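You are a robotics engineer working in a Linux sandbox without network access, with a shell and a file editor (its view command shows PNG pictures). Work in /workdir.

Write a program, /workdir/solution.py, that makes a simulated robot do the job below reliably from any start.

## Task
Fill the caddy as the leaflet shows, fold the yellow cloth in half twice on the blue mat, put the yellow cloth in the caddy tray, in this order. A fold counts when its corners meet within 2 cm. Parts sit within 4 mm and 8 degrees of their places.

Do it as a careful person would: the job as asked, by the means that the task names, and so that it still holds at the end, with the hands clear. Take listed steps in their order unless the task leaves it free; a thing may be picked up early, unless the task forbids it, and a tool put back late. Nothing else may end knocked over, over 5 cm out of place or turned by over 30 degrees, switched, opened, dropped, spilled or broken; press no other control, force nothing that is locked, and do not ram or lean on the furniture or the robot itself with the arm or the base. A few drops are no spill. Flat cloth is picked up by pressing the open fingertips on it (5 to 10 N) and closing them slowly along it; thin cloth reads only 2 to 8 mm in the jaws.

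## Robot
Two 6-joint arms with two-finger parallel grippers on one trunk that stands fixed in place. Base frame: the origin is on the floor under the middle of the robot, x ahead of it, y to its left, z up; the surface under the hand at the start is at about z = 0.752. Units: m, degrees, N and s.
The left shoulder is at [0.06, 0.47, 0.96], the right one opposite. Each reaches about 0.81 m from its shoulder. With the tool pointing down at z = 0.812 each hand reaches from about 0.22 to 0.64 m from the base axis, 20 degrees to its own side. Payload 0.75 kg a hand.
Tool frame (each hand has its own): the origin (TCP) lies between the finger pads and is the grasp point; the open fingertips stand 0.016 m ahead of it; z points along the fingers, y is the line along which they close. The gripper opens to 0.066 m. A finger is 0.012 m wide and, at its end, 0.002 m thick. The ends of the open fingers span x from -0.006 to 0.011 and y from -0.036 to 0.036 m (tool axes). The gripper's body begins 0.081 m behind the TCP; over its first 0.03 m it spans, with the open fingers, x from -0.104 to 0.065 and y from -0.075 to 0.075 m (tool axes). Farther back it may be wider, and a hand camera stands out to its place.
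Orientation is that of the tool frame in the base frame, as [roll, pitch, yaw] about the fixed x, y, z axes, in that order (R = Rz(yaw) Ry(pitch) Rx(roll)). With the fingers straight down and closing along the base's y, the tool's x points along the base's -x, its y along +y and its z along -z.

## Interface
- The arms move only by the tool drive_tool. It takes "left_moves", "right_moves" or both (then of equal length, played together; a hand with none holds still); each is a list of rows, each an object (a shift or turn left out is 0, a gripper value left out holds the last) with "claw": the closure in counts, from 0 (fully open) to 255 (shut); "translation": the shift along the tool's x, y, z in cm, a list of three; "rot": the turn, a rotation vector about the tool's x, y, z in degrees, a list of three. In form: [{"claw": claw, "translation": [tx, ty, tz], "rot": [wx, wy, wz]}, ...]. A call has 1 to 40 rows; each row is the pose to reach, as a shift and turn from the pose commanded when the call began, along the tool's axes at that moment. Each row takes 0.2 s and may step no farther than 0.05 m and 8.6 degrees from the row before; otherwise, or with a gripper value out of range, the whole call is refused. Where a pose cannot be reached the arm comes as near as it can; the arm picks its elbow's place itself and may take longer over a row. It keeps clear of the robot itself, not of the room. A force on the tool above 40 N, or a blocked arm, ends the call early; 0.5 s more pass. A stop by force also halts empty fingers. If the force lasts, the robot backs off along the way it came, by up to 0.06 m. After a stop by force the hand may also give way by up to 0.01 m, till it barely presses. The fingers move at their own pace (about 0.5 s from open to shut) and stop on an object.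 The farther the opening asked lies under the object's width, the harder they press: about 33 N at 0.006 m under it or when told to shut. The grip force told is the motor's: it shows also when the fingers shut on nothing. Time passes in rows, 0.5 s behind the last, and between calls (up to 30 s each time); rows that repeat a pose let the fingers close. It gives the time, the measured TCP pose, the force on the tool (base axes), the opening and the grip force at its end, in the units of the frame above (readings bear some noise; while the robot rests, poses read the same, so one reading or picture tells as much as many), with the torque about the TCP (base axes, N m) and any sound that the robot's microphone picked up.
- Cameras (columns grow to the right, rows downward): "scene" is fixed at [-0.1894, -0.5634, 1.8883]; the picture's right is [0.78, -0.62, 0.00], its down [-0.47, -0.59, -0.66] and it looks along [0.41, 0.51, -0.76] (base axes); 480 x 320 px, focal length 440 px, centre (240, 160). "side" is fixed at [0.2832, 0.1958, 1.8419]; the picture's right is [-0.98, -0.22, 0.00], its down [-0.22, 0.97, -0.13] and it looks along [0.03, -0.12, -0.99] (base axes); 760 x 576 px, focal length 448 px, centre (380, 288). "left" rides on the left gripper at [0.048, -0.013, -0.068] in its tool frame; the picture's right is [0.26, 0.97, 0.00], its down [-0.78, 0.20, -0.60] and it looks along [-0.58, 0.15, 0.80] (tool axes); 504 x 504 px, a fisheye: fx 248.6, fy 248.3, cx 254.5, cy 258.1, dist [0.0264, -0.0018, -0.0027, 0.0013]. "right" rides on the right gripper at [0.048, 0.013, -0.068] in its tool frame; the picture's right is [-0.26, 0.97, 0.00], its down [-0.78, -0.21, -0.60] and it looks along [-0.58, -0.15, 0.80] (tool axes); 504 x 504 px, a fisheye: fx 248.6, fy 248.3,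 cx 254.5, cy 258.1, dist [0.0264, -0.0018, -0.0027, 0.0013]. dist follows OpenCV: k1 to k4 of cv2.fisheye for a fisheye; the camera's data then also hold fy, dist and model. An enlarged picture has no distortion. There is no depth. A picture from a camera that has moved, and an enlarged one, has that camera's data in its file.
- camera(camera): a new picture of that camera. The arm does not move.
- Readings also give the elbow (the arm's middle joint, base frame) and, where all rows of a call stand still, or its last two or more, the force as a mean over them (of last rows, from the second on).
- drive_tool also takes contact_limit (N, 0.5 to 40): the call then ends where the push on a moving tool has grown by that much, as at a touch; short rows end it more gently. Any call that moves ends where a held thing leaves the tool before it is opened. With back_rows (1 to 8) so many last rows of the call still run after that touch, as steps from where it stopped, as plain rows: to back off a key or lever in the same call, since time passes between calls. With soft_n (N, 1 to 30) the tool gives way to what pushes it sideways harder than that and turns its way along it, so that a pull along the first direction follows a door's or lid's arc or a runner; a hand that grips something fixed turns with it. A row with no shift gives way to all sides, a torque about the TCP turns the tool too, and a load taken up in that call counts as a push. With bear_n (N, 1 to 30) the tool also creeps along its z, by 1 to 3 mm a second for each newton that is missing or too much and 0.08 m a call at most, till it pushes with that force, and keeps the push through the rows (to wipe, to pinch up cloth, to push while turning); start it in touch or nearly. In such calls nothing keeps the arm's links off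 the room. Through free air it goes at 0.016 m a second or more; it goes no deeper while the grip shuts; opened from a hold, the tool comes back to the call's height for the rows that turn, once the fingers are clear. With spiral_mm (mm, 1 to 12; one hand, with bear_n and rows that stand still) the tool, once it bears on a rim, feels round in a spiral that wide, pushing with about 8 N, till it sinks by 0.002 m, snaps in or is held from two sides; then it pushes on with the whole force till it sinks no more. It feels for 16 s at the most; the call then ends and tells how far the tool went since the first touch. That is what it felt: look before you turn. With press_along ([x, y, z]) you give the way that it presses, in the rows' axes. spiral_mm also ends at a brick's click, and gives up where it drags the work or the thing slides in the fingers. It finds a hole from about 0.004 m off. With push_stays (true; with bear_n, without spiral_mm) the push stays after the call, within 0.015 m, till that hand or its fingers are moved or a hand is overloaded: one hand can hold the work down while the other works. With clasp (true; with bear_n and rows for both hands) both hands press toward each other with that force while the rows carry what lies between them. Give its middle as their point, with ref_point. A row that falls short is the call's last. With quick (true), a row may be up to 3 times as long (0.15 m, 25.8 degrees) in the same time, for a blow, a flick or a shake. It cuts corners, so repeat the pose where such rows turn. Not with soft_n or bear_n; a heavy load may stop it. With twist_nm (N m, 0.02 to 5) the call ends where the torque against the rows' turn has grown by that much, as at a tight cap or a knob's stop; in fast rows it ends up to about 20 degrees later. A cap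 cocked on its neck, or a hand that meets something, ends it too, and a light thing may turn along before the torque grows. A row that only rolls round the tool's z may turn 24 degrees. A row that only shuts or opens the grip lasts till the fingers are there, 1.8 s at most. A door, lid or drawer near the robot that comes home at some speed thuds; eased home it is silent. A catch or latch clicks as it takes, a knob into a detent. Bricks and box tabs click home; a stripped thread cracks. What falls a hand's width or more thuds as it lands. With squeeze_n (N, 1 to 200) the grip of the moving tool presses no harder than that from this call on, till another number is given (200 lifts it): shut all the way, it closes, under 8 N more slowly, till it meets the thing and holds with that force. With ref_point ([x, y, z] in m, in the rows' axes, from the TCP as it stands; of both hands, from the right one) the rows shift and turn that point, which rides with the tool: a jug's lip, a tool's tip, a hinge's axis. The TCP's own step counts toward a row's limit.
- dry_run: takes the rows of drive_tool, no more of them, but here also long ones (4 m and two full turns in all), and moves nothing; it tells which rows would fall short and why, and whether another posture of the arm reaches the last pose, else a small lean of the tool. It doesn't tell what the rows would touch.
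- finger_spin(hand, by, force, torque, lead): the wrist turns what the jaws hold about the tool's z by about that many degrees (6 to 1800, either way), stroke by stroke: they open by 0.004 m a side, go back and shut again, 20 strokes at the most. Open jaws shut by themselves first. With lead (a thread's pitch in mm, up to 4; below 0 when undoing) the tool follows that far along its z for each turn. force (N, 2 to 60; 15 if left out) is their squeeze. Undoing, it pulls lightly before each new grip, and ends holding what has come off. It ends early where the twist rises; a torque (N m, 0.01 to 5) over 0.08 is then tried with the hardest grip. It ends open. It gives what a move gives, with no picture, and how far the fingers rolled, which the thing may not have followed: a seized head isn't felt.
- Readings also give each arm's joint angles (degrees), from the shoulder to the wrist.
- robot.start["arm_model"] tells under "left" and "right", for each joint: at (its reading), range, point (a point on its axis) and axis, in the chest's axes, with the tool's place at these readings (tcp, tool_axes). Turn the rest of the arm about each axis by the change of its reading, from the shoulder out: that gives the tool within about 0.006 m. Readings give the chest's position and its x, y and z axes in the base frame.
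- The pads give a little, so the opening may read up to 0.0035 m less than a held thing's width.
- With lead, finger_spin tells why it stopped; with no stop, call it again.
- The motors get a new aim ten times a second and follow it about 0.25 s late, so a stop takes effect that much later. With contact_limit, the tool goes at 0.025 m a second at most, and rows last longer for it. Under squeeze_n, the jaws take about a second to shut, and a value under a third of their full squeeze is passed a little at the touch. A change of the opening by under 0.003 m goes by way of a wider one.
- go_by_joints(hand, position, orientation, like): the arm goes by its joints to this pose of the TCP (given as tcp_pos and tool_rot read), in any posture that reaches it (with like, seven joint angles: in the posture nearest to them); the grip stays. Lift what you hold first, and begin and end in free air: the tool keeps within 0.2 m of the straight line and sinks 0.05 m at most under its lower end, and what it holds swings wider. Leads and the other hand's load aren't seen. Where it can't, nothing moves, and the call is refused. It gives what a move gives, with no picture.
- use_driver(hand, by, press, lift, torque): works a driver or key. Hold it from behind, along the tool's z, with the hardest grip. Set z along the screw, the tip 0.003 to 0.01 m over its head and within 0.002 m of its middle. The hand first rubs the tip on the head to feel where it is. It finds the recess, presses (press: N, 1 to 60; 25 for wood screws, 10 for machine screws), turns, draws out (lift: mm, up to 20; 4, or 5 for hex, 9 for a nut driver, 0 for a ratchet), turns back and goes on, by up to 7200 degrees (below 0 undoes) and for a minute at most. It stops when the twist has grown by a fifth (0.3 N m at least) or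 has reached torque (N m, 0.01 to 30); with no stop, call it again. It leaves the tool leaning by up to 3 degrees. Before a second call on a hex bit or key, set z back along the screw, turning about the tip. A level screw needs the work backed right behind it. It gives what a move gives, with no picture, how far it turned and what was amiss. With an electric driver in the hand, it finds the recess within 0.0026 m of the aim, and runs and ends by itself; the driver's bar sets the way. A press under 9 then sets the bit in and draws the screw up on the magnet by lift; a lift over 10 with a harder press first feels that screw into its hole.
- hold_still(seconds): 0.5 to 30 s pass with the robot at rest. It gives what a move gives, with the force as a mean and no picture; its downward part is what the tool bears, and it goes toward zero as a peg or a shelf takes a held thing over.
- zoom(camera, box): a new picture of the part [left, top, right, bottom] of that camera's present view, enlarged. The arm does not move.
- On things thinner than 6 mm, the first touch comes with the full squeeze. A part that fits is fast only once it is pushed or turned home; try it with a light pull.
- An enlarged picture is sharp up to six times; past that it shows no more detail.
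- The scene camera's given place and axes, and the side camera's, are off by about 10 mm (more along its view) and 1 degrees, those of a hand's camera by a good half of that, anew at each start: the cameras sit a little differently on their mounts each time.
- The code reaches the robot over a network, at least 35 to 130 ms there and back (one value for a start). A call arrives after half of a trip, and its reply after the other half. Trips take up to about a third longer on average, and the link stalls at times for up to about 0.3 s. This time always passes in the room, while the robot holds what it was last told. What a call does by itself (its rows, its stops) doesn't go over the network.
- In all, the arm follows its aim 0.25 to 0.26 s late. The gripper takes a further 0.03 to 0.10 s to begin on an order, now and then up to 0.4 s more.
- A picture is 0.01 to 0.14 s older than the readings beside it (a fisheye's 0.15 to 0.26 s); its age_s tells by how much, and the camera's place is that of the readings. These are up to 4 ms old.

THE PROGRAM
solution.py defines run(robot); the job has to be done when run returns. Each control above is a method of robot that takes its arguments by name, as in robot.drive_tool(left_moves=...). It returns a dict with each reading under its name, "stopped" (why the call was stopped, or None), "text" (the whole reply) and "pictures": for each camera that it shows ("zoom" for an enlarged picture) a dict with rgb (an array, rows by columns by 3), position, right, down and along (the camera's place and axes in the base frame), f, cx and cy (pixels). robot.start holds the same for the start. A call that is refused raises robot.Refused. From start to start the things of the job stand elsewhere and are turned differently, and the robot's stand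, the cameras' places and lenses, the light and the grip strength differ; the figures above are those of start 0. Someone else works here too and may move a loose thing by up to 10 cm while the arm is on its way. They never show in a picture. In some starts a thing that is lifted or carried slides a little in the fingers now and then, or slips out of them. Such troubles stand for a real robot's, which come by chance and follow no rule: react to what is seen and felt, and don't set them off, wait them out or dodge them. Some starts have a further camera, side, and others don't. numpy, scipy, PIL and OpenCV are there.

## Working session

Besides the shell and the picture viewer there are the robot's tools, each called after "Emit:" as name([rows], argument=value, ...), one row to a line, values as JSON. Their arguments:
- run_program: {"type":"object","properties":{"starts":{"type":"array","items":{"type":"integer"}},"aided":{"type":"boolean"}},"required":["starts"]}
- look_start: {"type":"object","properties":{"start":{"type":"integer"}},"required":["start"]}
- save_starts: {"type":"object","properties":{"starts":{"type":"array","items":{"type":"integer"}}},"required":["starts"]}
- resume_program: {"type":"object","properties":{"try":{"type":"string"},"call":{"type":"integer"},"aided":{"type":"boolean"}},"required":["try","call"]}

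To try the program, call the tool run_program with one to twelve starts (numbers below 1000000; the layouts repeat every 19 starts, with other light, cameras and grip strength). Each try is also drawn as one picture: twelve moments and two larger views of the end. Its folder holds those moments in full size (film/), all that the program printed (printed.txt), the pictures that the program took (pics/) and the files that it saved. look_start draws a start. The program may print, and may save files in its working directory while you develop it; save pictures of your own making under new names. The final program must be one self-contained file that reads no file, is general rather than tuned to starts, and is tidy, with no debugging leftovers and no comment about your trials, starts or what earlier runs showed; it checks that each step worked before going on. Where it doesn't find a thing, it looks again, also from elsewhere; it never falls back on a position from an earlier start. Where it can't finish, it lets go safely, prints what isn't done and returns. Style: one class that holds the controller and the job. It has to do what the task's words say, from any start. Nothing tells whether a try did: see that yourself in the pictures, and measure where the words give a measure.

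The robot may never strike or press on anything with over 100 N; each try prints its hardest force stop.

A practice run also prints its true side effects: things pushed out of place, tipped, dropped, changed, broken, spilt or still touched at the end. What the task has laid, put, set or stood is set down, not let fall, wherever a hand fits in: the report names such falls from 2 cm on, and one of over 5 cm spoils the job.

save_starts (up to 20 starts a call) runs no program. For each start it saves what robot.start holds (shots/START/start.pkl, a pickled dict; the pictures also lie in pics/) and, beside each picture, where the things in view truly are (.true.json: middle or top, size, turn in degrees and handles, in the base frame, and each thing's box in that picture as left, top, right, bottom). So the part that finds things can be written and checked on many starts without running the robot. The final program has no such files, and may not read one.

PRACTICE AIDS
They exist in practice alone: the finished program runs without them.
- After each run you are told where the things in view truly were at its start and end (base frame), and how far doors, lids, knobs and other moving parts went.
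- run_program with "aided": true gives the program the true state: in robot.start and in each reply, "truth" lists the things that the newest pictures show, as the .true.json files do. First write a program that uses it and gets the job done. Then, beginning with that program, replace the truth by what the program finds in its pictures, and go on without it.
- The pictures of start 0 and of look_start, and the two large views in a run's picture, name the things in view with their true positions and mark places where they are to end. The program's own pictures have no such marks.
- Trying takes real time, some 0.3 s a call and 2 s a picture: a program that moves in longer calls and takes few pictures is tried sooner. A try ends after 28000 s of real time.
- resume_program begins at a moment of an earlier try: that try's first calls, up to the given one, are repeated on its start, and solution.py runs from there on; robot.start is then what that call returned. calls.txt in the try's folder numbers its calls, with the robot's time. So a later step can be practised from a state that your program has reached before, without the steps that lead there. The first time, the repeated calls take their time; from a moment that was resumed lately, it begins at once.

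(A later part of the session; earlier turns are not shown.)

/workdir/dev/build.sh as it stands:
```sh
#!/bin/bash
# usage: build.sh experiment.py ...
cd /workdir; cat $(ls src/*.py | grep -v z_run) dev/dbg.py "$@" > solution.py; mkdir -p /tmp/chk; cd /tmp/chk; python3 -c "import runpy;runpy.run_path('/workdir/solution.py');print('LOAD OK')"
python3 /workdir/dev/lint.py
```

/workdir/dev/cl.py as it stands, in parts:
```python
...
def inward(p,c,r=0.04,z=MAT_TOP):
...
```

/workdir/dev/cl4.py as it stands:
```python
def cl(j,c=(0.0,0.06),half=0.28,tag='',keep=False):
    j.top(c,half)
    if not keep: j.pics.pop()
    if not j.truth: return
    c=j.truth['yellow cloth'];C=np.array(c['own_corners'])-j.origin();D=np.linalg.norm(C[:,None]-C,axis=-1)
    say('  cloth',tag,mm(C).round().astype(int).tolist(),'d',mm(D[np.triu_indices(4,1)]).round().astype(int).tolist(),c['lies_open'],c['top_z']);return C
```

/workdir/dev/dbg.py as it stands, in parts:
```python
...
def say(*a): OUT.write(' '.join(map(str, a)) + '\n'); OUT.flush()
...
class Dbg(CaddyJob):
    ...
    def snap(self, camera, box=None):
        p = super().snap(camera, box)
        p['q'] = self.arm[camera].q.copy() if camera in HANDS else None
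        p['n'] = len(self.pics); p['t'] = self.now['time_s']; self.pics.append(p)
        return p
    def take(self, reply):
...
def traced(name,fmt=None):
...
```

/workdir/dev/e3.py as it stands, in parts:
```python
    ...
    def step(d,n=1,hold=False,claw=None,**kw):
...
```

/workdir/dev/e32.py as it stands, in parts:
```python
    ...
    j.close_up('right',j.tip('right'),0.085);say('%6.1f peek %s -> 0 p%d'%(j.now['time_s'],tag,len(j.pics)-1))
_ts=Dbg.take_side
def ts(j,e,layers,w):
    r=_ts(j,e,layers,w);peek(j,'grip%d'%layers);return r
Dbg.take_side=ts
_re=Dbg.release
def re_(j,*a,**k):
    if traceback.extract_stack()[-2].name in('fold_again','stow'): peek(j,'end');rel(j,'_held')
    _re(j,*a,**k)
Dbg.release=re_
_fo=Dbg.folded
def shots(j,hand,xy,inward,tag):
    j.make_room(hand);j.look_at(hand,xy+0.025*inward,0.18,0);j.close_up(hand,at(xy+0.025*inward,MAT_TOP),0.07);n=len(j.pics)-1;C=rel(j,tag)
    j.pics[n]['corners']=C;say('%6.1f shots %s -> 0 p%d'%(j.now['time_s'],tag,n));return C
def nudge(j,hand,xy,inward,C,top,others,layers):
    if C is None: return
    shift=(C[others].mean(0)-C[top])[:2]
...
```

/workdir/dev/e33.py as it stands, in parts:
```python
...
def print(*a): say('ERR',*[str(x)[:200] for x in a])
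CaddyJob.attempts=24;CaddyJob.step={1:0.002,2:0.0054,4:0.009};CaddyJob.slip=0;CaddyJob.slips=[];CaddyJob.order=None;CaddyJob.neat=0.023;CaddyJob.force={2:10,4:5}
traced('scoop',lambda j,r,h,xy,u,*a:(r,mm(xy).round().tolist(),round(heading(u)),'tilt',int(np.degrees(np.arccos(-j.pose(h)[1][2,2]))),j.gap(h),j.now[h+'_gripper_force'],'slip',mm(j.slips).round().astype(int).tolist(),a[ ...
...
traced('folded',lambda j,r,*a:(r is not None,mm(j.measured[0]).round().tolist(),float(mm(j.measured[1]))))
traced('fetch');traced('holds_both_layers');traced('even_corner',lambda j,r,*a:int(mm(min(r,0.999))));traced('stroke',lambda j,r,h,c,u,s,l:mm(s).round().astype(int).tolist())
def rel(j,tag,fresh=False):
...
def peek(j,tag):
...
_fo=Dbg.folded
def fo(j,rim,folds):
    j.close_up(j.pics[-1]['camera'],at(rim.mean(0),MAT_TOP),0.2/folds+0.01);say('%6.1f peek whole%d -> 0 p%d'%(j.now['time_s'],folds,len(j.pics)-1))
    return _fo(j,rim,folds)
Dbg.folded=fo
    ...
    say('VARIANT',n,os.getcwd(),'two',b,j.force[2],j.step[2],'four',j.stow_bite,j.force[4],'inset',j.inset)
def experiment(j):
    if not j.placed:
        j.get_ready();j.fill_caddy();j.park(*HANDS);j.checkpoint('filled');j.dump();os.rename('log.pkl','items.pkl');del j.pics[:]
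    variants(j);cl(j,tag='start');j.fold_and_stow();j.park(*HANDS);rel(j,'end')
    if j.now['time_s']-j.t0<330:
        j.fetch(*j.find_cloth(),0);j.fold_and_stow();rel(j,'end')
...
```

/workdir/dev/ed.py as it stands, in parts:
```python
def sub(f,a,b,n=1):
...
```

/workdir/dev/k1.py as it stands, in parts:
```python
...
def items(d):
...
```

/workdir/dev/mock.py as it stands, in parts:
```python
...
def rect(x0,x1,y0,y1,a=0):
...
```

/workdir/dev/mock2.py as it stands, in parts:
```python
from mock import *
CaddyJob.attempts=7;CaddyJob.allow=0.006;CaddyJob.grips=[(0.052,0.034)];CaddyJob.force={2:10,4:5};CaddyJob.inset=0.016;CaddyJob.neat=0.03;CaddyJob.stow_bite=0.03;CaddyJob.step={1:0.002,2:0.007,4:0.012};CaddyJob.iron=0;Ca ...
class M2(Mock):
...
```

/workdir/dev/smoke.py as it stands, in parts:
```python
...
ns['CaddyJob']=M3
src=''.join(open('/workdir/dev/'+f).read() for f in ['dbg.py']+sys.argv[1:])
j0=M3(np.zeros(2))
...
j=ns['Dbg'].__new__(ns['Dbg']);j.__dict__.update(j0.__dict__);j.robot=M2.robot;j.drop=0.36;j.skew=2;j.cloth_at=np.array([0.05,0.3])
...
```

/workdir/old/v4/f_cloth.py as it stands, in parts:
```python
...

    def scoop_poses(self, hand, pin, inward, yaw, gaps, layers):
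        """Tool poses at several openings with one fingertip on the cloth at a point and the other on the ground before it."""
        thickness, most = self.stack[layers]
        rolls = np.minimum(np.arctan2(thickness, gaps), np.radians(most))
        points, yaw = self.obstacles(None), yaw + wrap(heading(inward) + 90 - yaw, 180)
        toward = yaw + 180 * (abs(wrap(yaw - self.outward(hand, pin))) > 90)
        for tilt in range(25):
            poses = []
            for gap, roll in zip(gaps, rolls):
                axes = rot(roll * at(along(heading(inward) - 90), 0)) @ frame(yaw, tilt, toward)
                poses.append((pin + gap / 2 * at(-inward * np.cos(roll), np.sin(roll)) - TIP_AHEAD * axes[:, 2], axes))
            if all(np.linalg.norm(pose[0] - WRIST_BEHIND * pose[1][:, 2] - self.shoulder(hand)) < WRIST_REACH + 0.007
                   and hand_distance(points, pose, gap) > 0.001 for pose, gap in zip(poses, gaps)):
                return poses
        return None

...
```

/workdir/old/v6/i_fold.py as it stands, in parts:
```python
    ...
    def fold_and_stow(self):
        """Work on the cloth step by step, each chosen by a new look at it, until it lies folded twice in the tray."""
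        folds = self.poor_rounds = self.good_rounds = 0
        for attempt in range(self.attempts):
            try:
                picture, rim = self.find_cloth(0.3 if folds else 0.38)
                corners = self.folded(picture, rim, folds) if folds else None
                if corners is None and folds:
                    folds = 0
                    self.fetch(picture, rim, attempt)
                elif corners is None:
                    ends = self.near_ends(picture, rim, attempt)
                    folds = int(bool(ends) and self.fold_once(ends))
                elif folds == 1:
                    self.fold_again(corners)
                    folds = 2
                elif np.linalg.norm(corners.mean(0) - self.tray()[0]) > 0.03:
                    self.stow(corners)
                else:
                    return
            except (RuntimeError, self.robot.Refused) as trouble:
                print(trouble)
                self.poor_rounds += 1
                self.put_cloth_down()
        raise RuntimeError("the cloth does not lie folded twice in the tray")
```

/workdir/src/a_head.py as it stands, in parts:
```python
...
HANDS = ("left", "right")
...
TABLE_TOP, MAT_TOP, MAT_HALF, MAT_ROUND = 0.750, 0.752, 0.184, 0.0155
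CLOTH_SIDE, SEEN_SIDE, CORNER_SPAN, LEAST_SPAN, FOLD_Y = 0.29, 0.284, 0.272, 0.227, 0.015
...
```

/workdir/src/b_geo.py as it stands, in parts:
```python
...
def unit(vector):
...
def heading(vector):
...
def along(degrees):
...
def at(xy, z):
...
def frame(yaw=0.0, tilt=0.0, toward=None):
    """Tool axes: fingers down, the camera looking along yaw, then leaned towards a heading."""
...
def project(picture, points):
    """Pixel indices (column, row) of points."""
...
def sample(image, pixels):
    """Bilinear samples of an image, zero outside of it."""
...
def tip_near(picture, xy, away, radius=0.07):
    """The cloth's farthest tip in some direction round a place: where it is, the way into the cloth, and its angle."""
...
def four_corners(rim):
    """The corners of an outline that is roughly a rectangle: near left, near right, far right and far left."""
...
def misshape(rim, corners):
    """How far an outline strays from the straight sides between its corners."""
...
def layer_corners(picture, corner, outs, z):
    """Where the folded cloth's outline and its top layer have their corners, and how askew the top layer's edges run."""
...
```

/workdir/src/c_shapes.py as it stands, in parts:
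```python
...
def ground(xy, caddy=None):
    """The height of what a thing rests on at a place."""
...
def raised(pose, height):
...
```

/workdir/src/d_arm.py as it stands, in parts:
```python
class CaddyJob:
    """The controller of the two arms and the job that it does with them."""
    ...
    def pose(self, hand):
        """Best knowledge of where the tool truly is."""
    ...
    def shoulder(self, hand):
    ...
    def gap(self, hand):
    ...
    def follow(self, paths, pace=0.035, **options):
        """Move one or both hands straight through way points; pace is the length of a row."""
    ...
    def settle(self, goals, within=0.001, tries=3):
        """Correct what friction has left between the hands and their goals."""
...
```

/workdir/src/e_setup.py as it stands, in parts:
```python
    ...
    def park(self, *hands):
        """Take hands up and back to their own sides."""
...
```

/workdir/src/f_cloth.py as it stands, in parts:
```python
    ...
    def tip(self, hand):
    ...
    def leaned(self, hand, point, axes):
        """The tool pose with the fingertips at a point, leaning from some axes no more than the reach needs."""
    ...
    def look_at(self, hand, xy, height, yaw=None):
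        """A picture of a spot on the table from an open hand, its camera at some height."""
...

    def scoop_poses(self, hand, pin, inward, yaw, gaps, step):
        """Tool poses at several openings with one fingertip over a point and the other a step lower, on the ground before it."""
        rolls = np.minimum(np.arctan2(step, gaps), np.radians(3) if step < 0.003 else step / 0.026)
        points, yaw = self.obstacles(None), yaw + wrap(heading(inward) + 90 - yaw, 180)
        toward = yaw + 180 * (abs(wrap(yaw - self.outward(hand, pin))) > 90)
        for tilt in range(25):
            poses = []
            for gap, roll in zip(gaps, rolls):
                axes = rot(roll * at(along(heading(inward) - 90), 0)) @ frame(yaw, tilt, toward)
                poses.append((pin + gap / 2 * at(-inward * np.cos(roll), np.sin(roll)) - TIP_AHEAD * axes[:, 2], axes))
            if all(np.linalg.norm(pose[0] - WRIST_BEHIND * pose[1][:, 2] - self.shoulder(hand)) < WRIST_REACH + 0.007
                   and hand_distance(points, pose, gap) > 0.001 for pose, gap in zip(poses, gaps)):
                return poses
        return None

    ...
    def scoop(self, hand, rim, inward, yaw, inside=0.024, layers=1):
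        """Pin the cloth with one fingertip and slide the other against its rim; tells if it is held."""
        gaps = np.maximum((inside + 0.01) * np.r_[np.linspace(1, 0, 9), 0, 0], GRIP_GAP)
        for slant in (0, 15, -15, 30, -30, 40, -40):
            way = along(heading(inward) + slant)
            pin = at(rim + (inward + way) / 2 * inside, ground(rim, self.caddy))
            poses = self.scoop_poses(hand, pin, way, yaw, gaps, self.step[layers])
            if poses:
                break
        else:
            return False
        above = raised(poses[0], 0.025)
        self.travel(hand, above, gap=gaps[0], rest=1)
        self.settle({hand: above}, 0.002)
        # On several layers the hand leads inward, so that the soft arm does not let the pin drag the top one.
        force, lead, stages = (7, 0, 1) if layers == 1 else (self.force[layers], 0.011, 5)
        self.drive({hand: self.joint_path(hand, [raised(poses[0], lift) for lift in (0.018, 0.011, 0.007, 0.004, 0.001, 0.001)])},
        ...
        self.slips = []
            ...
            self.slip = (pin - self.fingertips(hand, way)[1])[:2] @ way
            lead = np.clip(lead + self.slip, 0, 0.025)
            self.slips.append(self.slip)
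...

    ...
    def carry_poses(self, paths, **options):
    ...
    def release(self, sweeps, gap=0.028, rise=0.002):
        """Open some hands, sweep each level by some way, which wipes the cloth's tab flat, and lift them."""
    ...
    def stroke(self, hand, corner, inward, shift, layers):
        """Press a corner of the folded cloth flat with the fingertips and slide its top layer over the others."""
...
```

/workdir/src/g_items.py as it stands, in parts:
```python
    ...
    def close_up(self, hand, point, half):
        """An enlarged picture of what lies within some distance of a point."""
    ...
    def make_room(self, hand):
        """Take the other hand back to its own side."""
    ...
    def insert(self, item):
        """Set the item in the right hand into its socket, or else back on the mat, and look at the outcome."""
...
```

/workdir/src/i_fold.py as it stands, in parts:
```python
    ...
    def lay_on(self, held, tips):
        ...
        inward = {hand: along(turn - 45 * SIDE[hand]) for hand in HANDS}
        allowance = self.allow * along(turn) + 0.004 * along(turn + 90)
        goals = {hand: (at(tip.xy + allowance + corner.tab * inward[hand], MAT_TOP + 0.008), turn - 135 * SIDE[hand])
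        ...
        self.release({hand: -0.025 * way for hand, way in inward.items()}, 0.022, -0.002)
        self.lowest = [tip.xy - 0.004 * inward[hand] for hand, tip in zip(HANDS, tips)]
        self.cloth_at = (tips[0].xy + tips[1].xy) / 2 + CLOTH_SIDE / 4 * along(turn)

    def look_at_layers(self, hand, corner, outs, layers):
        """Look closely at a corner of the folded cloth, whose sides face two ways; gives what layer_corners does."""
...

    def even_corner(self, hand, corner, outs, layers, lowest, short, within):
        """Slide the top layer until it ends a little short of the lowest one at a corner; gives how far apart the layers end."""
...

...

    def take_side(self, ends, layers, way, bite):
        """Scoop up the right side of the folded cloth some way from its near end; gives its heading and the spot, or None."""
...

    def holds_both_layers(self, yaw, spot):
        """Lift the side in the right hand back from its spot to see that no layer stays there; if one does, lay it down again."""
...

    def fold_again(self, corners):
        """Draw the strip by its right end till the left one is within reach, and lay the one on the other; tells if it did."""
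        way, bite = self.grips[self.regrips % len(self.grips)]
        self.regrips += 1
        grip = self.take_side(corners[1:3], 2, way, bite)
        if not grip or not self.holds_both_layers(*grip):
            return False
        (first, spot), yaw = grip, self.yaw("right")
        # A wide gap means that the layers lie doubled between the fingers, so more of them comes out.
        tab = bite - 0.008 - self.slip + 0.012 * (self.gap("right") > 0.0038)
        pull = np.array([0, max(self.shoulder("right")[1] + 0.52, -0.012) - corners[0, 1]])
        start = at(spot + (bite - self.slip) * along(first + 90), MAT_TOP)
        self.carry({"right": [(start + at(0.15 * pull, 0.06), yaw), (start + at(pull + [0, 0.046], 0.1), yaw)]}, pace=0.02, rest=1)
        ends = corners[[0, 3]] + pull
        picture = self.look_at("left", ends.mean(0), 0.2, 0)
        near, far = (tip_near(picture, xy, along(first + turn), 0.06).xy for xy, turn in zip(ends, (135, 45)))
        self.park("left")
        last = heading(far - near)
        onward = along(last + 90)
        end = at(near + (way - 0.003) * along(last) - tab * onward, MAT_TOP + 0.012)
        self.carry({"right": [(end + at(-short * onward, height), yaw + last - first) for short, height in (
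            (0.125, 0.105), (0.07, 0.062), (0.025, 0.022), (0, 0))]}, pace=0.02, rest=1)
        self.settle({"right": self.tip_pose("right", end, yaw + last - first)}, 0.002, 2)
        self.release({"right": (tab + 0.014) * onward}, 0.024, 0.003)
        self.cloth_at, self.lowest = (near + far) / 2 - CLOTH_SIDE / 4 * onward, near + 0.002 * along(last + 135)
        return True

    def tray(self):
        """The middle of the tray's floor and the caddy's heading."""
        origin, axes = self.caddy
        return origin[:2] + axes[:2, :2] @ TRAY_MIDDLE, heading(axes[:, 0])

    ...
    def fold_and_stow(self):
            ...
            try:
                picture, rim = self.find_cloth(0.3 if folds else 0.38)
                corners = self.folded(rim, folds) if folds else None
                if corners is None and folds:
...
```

View /workdir/v/a.png

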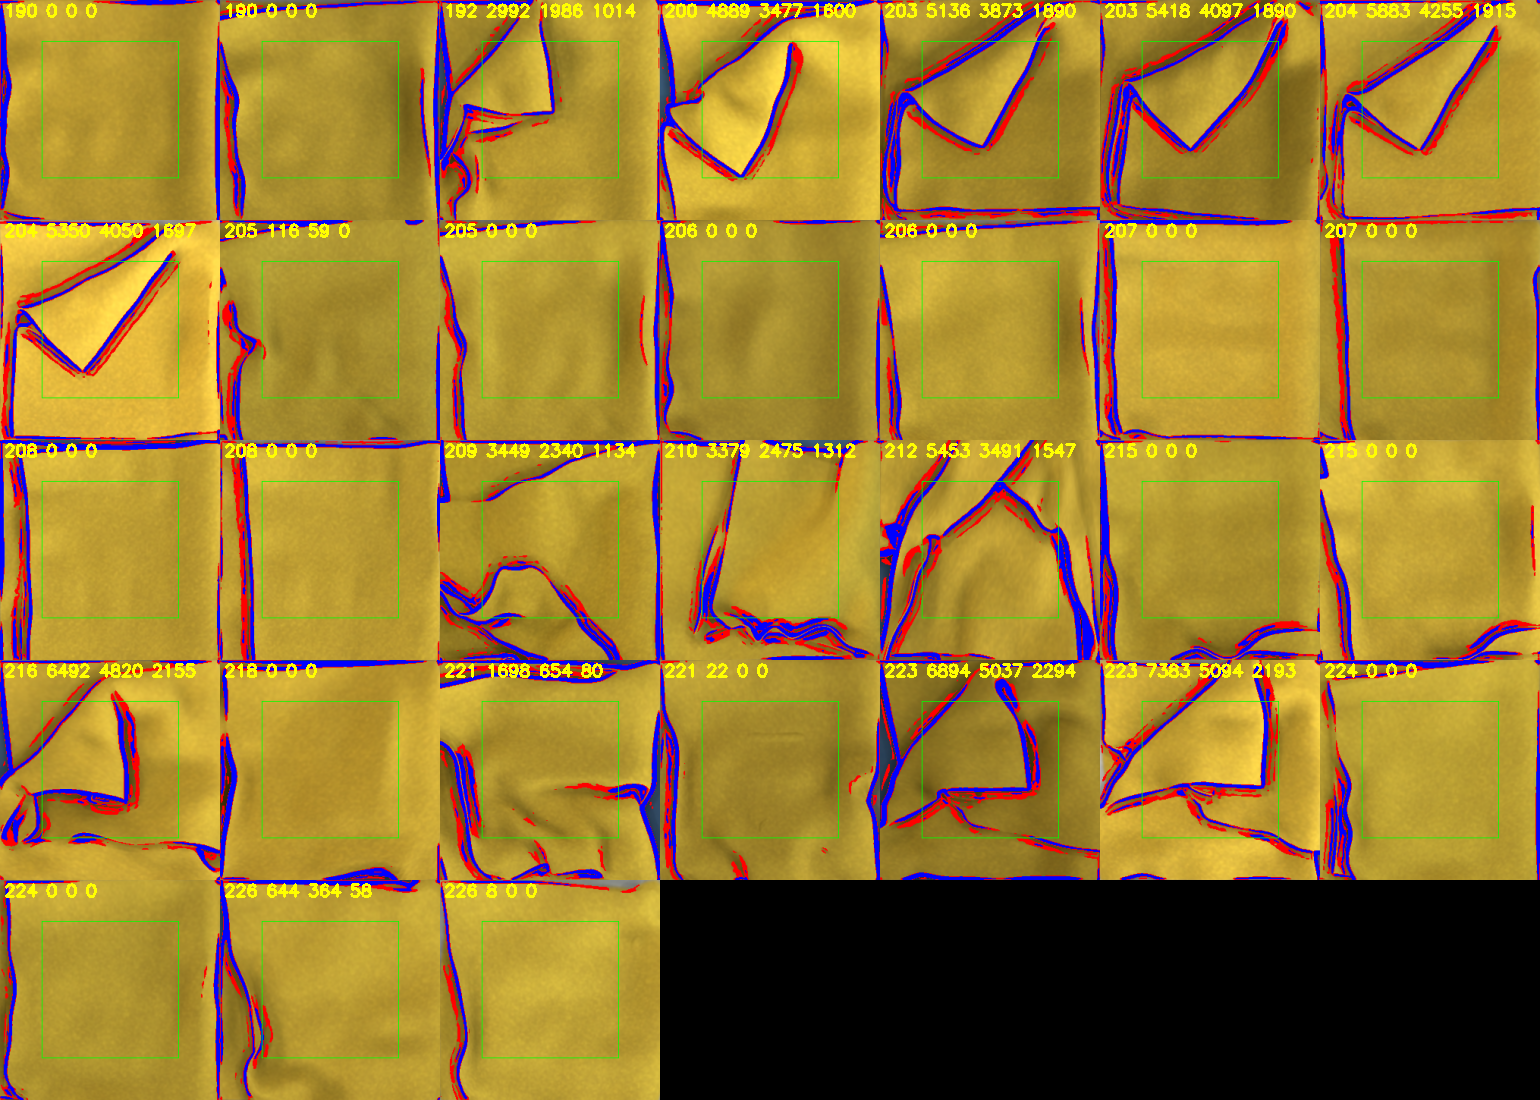

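```bash
cd /workdir; mkdir -p old/v7; cp src/*.py old/v7/; python3 - <<'E'
import sys;sys.path.insert(0,'/workdir/dev')
from ed import sub,between
s=open('src/b_geo.py').read()
s=s.rstrip('\n')+'''


def creased(picture, corners, z):
    """Whether a turned-back corner or a pleat casts a shadow on the middle of the folded cloth."""
    steps = np.linspace(0.19, 0.81, 180)[:, None]
    near, far = (corners[a] + steps * (corners[b] - corners[a]) for a, b in ((0, 1), (3, 2)))
    xy = near + steps[:, None] * (far - near)
    image = sample(picture["image"], project(picture, np.dstack([xy, np.full(xy.shape[:2], z)])))
    return (ndimage.gaussian_gradient_magnitude(np.log(image[..., :2].sum(2) + 5), 1.5) > 0.06).sum() > 150

'''
open('src/b_geo.py','w').write(s)
f='src/f_cloth.py'
sub(f,'''        rolls = np.minimum(np.arctan2(step, gaps), np.radians(3) if step < 0.003 else step / 0.026)
''','''        rolls = np.arctan2(self.step[layers], np.maximum(gaps, 0.038 if layers == 1 else 0.026))
''')
sub(f,'def scoop_poses(self, hand, pin, inward, yaw, gaps, step):','def scoop_poses(self, hand, pin, inward, yaw, gaps, layers):')
sub(f,'yaw, gaps, self.step[layers])','yaw, gaps, layers)')
sub(f,'(self.force[layers], 0.011, 5)','(6, self.lead, 6)')
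sub(f,'lead = np.clip(lead + self.slip, 0, 0.025)','lead = np.clip(lead + 0.7 * self.slip, 0, 0.02)')
f='src/i_fold.py'
sub(f,'allowance = self.allow * along(turn)','allowance = 0.006 * along(turn)')
s=open(f).read()
a=s.index('    def even_corner');b=s.index('    def take_side')
s=s[:a]+'''    def even_corner(self, hand, corner, outs, layers, lowest, short, within, press=False):
        """Slide the top layer until it ends a little short of the lowest one at a corner; gives how far apart the layers end."""
        self.make_room(hand)
        for strokes in range(4):
            outer, top, askew = self.look_at_layers(hand, corner, outs, layers)
            if strokes == 0 and (lowest is None or np.linalg.norm(outer - lowest) > 0.035):
                lowest = outer - self.ledge @ outs
            elif strokes == 0:
                # The lowest layer's corner, seen before the fold, may now be hidden under the others.
                lowest = outer - np.maximum(outs @ (outer - lowest), 0) * ((outs @ (outer - top) < 0.002) | (layers > 2)) @ outs
            shift = lowest - np.asarray(short) @ outs - top
            if np.linalg.norm(shift) > 0.045:
                return np.inf
            if strokes == 3 or np.linalg.norm(shift) < within and (strokes or not press):
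                break
            self.stroke(hand, top, -unit(outs.sum(0)), shift, layers)
        self.ledge = np.maximum(outs @ (outer - lowest), 0) * press
        return max(np.linalg.norm(top - lowest) + 0.003, np.linalg.norm(outer - top), np.linalg.norm(outer - lowest), askew * 0.8 * press)

    def in_tray(self, corners):
        middle, yaw = self.tray()
        return np.abs((corners - middle) @ along([yaw, yaw + 90])).max() < 0.1

    def folded(self, picture, rim, folds):
        """The cloth's four corners if it lies as a rectangle folded once or twice whose layers can be evened, else None."""
        corners = four_corners(rim)
        sides = np.linalg.norm(corners - np.roll(corners, -1, 0), axis=1)
        self.measured = sides, misshape(rim, corners)
        if np.abs(sides - CLOTH_SIDE / np.tile([folds, 2], 2)).max() > 0.03 or misshape(rim, corners) > 0.025:
            return None
        near = heading(corners[0] - corners[1]) + 90
        left, right, far = (along([near + first, near + second]).T for first, second in ((0, -90), (0, 90), (180, -90)))
        if folds == 1:
            neat = (self.even_corner("left", corners[0], left, 2, self.lowest[0], (0, -0.002), 0.008) < 0.016
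                    and self.even_corner("right", corners[1], right, 2, self.lowest[1], (0, 0.003), 0.006) < 0.016)
            return corners if neat else None
        picture, z = self.close_up(picture["camera"], at(rim.mean(0), MAT_TOP), 0.11), ground(rim.mean(0), self.caddy) + 0.005
        if creased(picture, corners, z):
            return None
        hand, apart = HANDS[int(corners[0, 1] < -0.1)], np.linalg.norm(np.subtract(*layer_corners(picture, corners[3], far, z)[:2]))
        self.measured = sides, apart
        if hand == "left" and apart > 0.012:
            apart = self.even_corner(hand, corners[3], far, 4, corners[3], (0, 0), 0.008)
        short = 0.004 * (self.lowest is None)
        neat = apart < 0.021 and self.even_corner(hand, corners[0], left, 4, self.lowest, (short, short), 0.007, True) < self.neat
        return corners if neat else None

'''+s[b:]
a=s.index('    def holds_both_layers');b=s.index('    def tray(')
s=s[:a]+'''    def fold_again(self, corners):
        """Draw the strip by its right end till the left one is within reach, and lay the one on the other; tells if it did."""
        way, bite = self.grips[self.regrips % len(self.grips)]
        self.regrips += 1
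        grip = self.take_side(corners[1:3], 2, way, bite)
        if not grip or self.gap("right") < 0.0024:
            self.follow({"right": [raised(self.pose("right"), -0.01)]}, pace=0.008)
            self.release({"right": np.array([0, -0.03])}, 0.024, 0)
            return False
        (first, spot), yaw, tab = grip, self.yaw("right"), bite - 0.008
        pull = np.array([0, max(self.shoulder("right")[1] + 0.52, -0.012) - corners[0, 1]])
        start = at(spot + (bite - self.slip) * along(first + 90), MAT_TOP)
        # Leaning over towards the strip, the hand keeps the free corners from falling back.
        self.carry_poses({"right": [self.leaned("right", start + at(shift, height), frame(yaw, self.roll, -90)) for shift, height in (
            (0.15 * pull, 0.06), (pull + [0, 0.046], 0.1))]}, pace=0.02, rest=1)
        ends = corners[[0, 3]] + pull
        picture = self.look_at("left", ends.mean(0) + [0, 0.03], 0.2, 0)
        near, far = (tip_near(picture, xy, along(first + turn), 0.06).xy for xy, turn in zip(ends, (135, 45)))
        self.park("left")
        last = heading(far - near)
        onward, yaw = along(last + 90), yaw + last - first
        end = at(near + (way - 0.003) * along(last) - tab * onward, MAT_TOP + 0.012)
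        path = [self.leaned("right", end + at(-short * onward, height), frame(yaw, self.roll * min(short / 0.07, 1), -90))
                for short, height in ((0.125, 0.105), (0.07, 0.062), (0.025, 0.022), (0, 0))]
        self.carry_poses({"right": path}, pace=0.02, rest=1)
        self.settle({"right": path[-1]}, 0.002, 2)
        self.release({"right": (tab + 0.014) * onward}, 0.024, 0.003)
        self.cloth_at, self.lowest = (near + far) / 2 - CLOTH_SIDE / 4 * onward, near + 0.002 * along(last + 135)
        return True

'''+s[b:]
s=s.replace('self.folded(rim, folds)','self.folded(picture, rim, folds)')
s=s.replace('''        self.lowest = [tip.xy - 0.004 * inward[hand] for hand, tip in zip(HANDS, tips)]''','''        self.lowest, self.ledge = [tip.xy - 0.004 * inward[hand] for hand, tip in zip(HANDS, tips)], np.zeros(2)''')
open(f,'w').write(s)
sub('dev/dbg.py',"p['t'] = self.now['time_s']; self.pics.append(p)","p['t'] = self.now['time_s']; self.pics.append(p)\n        if len(self.pics) > 4: self.pics[-5] = {k: v for k, v in self.pics[-5].items() if k not in ('image', 'labels', 'known')}")
sub('dev/mock2.py','CaddyJob.allow=0.006;','CaddyJob.lead=0.006;CaddyJob.roll=25;CaddyJob.ledge=np.zeros(2);')
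sub('dev/mock2.py','CaddyJob.grips=[(0.052,0.034)]','CaddyJob.grips=[(0.072,0.027)]')
sub('dev/mock2.py','2:0.007,4:0.012','2:0.002,4:0.004')
s=open('dev/mock2.py').read();a=s.index('    def holds_both_layers');b=s.index('    def look_at_layers')
s=s[:a]+'''    def take_side(s,e,l,*a):
        r=super().take_side(e,l,*a);s.calls=getattr(s,'calls',0)+1
        if l==2 and s.calls>1: s.now['right_finger_gap']=0.003;s.poly=rect(-0.142,0.003,s.pulled-0.2,s.pulled,s.skew)
        return r
'''+s[b:];open('dev/mock2.py','w').write(s)
s=open('dev/e33.py').read()
s=s.replace("CaddyJob.step={1:0.002,2:0.0054,4:0.009}","CaddyJob.step={1:0.002,2:0.002,4:0.004}").replace("CaddyJob.neat=0.023;CaddyJob.force={2:10,4:5}","CaddyJob.neat=0.016").replace("traced('holds_both_layers');","")
s=s.replace("def fo(j,rim,folds):","def fo(j,picture,rim,folds):").replace("return _fo(j,rim,folds)","return _fo(j,picture,rim,folds)")
a=s.index('STARTS=');b=s.index('def experiment')
s=s[:a]+'''_ts=Dbg.take_side
def ts(j,ends,layers,*a):
    r=_ts(j,ends,layers,*a);peek(j,'grip%d'%layers);rel(j,'_grip',True);return r
Dbg.take_side=ts
_la=Dbg.look_at
def la(j,*a):
    if traceback.extract_stack()[-2].name=='fold_again': peek(j,'pull')
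    return _la(j,*a)
Dbg.look_at=la
STARTS=[229,230,231,232,233,235,236,238,239,241,243,244]
def variants(j):
    m=re.search(r'start(\\d+)',os.getcwd());n=int(m.group(1));k=STARTS.index(n) if n in STARTS else n%12
    w=[0.066,0.075][k%2];j.grips=[(w,0.027),(w-0.008,0.029),(w+0.006,0.031)];j.roll=[0,25][k//2%2];j.lead=[0.005,0.008][k//6];j.step={1:0.002,2:0.002,4:[0.0035,0.0055][k//3%2]};j.inset=0.012;j.stow_bite=[0.021,0.027][(k+k//2+k//4)%2]
    say('VARIANT',n,os.getcwd(),'two',w,j.roll,j.lead,'four',j.stow_bite,j.step[4])
'''+s[b:]
open('dev/e35.py','w').write(s)
E
dev/build.sh dev/cl4.py dev/e35.py; python3 dev/mock2.py 2>&1 | cut -c1-330 | tail -30; N=99999 python3 dev/smoke.py cl4.py e35.py 2>&1 | grep -E "ERR|Error|folded|VARI|scoop right" | cut -c1-170; cat dev/r3.py
```

```text
LOAD OK
name? glob 1851
ok f 325
(0, 0) {}
ok s 135
(0, 0) {}
ok f 375
(0, 0.05) {'room': (0.002, 'fold_once.lay_down.carry')}
ok s 133
(0, 0.05) {'room': (0.002, 'fold_once.lay_down.carry')}
ok f 325
(-0.05, -0.05) {'apart': (0.011, 'fold_once.stretch.carry')}
ok s 137
(-0.05, -0.05) {'apart': (0.011, 'fold_once.stretch.carry')}
ok f 324
(-0.05, 0.05) {}
ok s 133
(-0.05, 0.05) {}
VARIANT 114 /tmp/chk/x_start114 two 0.066 25 0.008 four 0.021 0.0035
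  50.4 scoop right -> (True, [-145.0, -30.0], 67, 'tilt', 3, 0.002, 0, 'slip', [-2], (0.024,)) p4
 101.8 scoop right -> (True, [-136.0, -134.0], 48, 'tilt', 3, 0.002, 0, 'slip', [-2], (0.024,)) p9
 172.0 folded -> (True, [289.0, 145.0, 289.0, 144.0], 1.3) p21
 184.4 scoop right -> (True, [-71.0, -130.0], 92, 'tilt', 4, 0.002, 0, 'slip', [-9, -3, -1, -1, -2, -2], (0.027, 2)) p22
 233.6 folded -> (True, [288.0, 145.0, 288.0, 144.0], 1.2) p34
 246.0 scoop right -> (True, [-79.0, -130.0], 92, 'tilt', 4, 0.002, 0, 'slip', [-9, -3, -1, -1, -2, -2], (0.029, 2)) p35
 285.4 folded -> (True, [145.0, 142.0, 145.0, 137.0], 0.0) p46
 304.2 scoop right -> (True, [-66.0, -133.0], 92, 'tilt', 7, 0.002, 0, 'slip', [-9, -3, -1, -1, -2, -2], (0.021, 4)) p48
 325.2 folded -> (True, [143.0, 145.0, 138.0, 146.0], 0.0) p57
 338.2 scoop right -> (True, [-106.0, -352.0], 120, 'tilt', 3, 0.002, 0, 'slip', [-2], (0.035,)) p58
 368.6 scoop right -> (True, [-106.0, -352.0], 120, 'tilt', 3, 0.002, 0, 'slip', [-2], (0.035,)) p60
 399.0 scoop right -> (True, [-92.0, -367.0], 116, 'tilt', 3, 0.002, 0, 'slip', [-2], (0.035,)) p62
 429.6 scoop right -> (True, [-106.0, -337.0], 122, 'tilt', 3, 0.002, 0, 'slip', [-2], (0.035,)) p64
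 460.0 scoop right -> (True, [-106.0, -352.0], 120, 'tilt', 3, 0.002, 0, 'slip', [-2], (0.035,)) p66
 490.4 scoop right -> (True, [-92.0, -367.0], 116, 'tilt', 3, 0.002, 0, 'slip', [-2], (0.035,)) p68
 521.0 scoop right -> (True, [-106.0, -337.0], 122, 'tilt', 3, 0.002, 0, 'slip', [-2], (0.035,)) p70
 551.4 scoop right -> (True, [-106.0, -352.0], 120, 'tilt', 3, 0.002, 0, 'slip', [-2], (0.035,)) p72
 581.8 scoop right -> (True, [-92.0, -367.0], 116, 'tilt', 3, 0.002, 0, 'slip', [-2], (0.035,)) p74
 612.4 scoop right -> (True, [-106.0, -337.0], 122, 'tilt', 3, 0.002, 0, 'slip', [-2], (0.035,)) p76
ERR x
    def drive_tool(s,**k): raise SystemError('first move')
SystemError: first move
import sys,re,glob
r=int(sys.argv[1]);S=sys.argv[2].split(',') if len(sys.argv)>2 else [d.split('start')[1] for d in sorted(glob.glob(f'runs/{r:03d}_*'))]
for s in S:
    T=open(f'runs/{r:03d}_start{s}/out.txt').read()
    if 'VARIANT' not in T: print('==',s,T[-300:]);continue
    L=T.split('VARIANT')[1].split('\n');o=''
    for l in L[1:]:
        m=re.match(r'\s*([\d.]+) (\w+) (\w*) ?-> (.*) p(\d+)',l)
        if m:
            try: v=eval(m[4])
            except Exception: v=m[4]
            if m[2]=='scoop' and len(v[-1])>1: o+='\n   GRIP%d b%d gap%.1f %s'%(v[-1][1],v[-1][0]*1000,v[5]*1000,str(v[8]).replace(' ',''))
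            elif m[2]=='fold_once': o+='\n F1' if v[0] else '.'
            elif m[2]=='folded': o+=' ok' if v[0] else ' REJECT%s %d p%s\n'%([int(x) for x in v[1]],v[2],m[5])
            elif m[2]=='even_corner': o+=' =%s;'%v
            elif m[2]=='stroke': o+=' ->'+str(v).replace(' ','')
            elif m[2]=='holds_both_layers': o+=' BOTH' if v else ' no'
            elif m[2]=='hanging_length': o+='h'
        elif l.startswith('REL'):
            w=l.split()
            if w[1] in('one','raw','end'): rel=' '.join(w[2:]);o+=' END '+rel+'\n' if w[1]=='end' else ''
        elif l.startswith('SEEN'):
            w=l.split(None,2);x=rel.split();o+=' '+(w[1]+(x[1] if w[1]=='l' else x[3]) if x[0]=='L' else rel.replace(' max ','m').replace(' ',''))+w[2].replace(' ','')
        elif l.startswith('ERR'): o+=' !'+l[4:40]
        elif 'stopped' in l and 'held thin' not in l: o+=' STOP'
        elif 'Error' in l and not l.startswith(' '): o+=' '+l[:60]
    print('==',s,L[0].split(None,2)[2],o)
```

```bash
cd /workdir; dev/build.sh dev/cl4.py dev/e35.py
```

```text
LOAD OK
name? glob 1851
```

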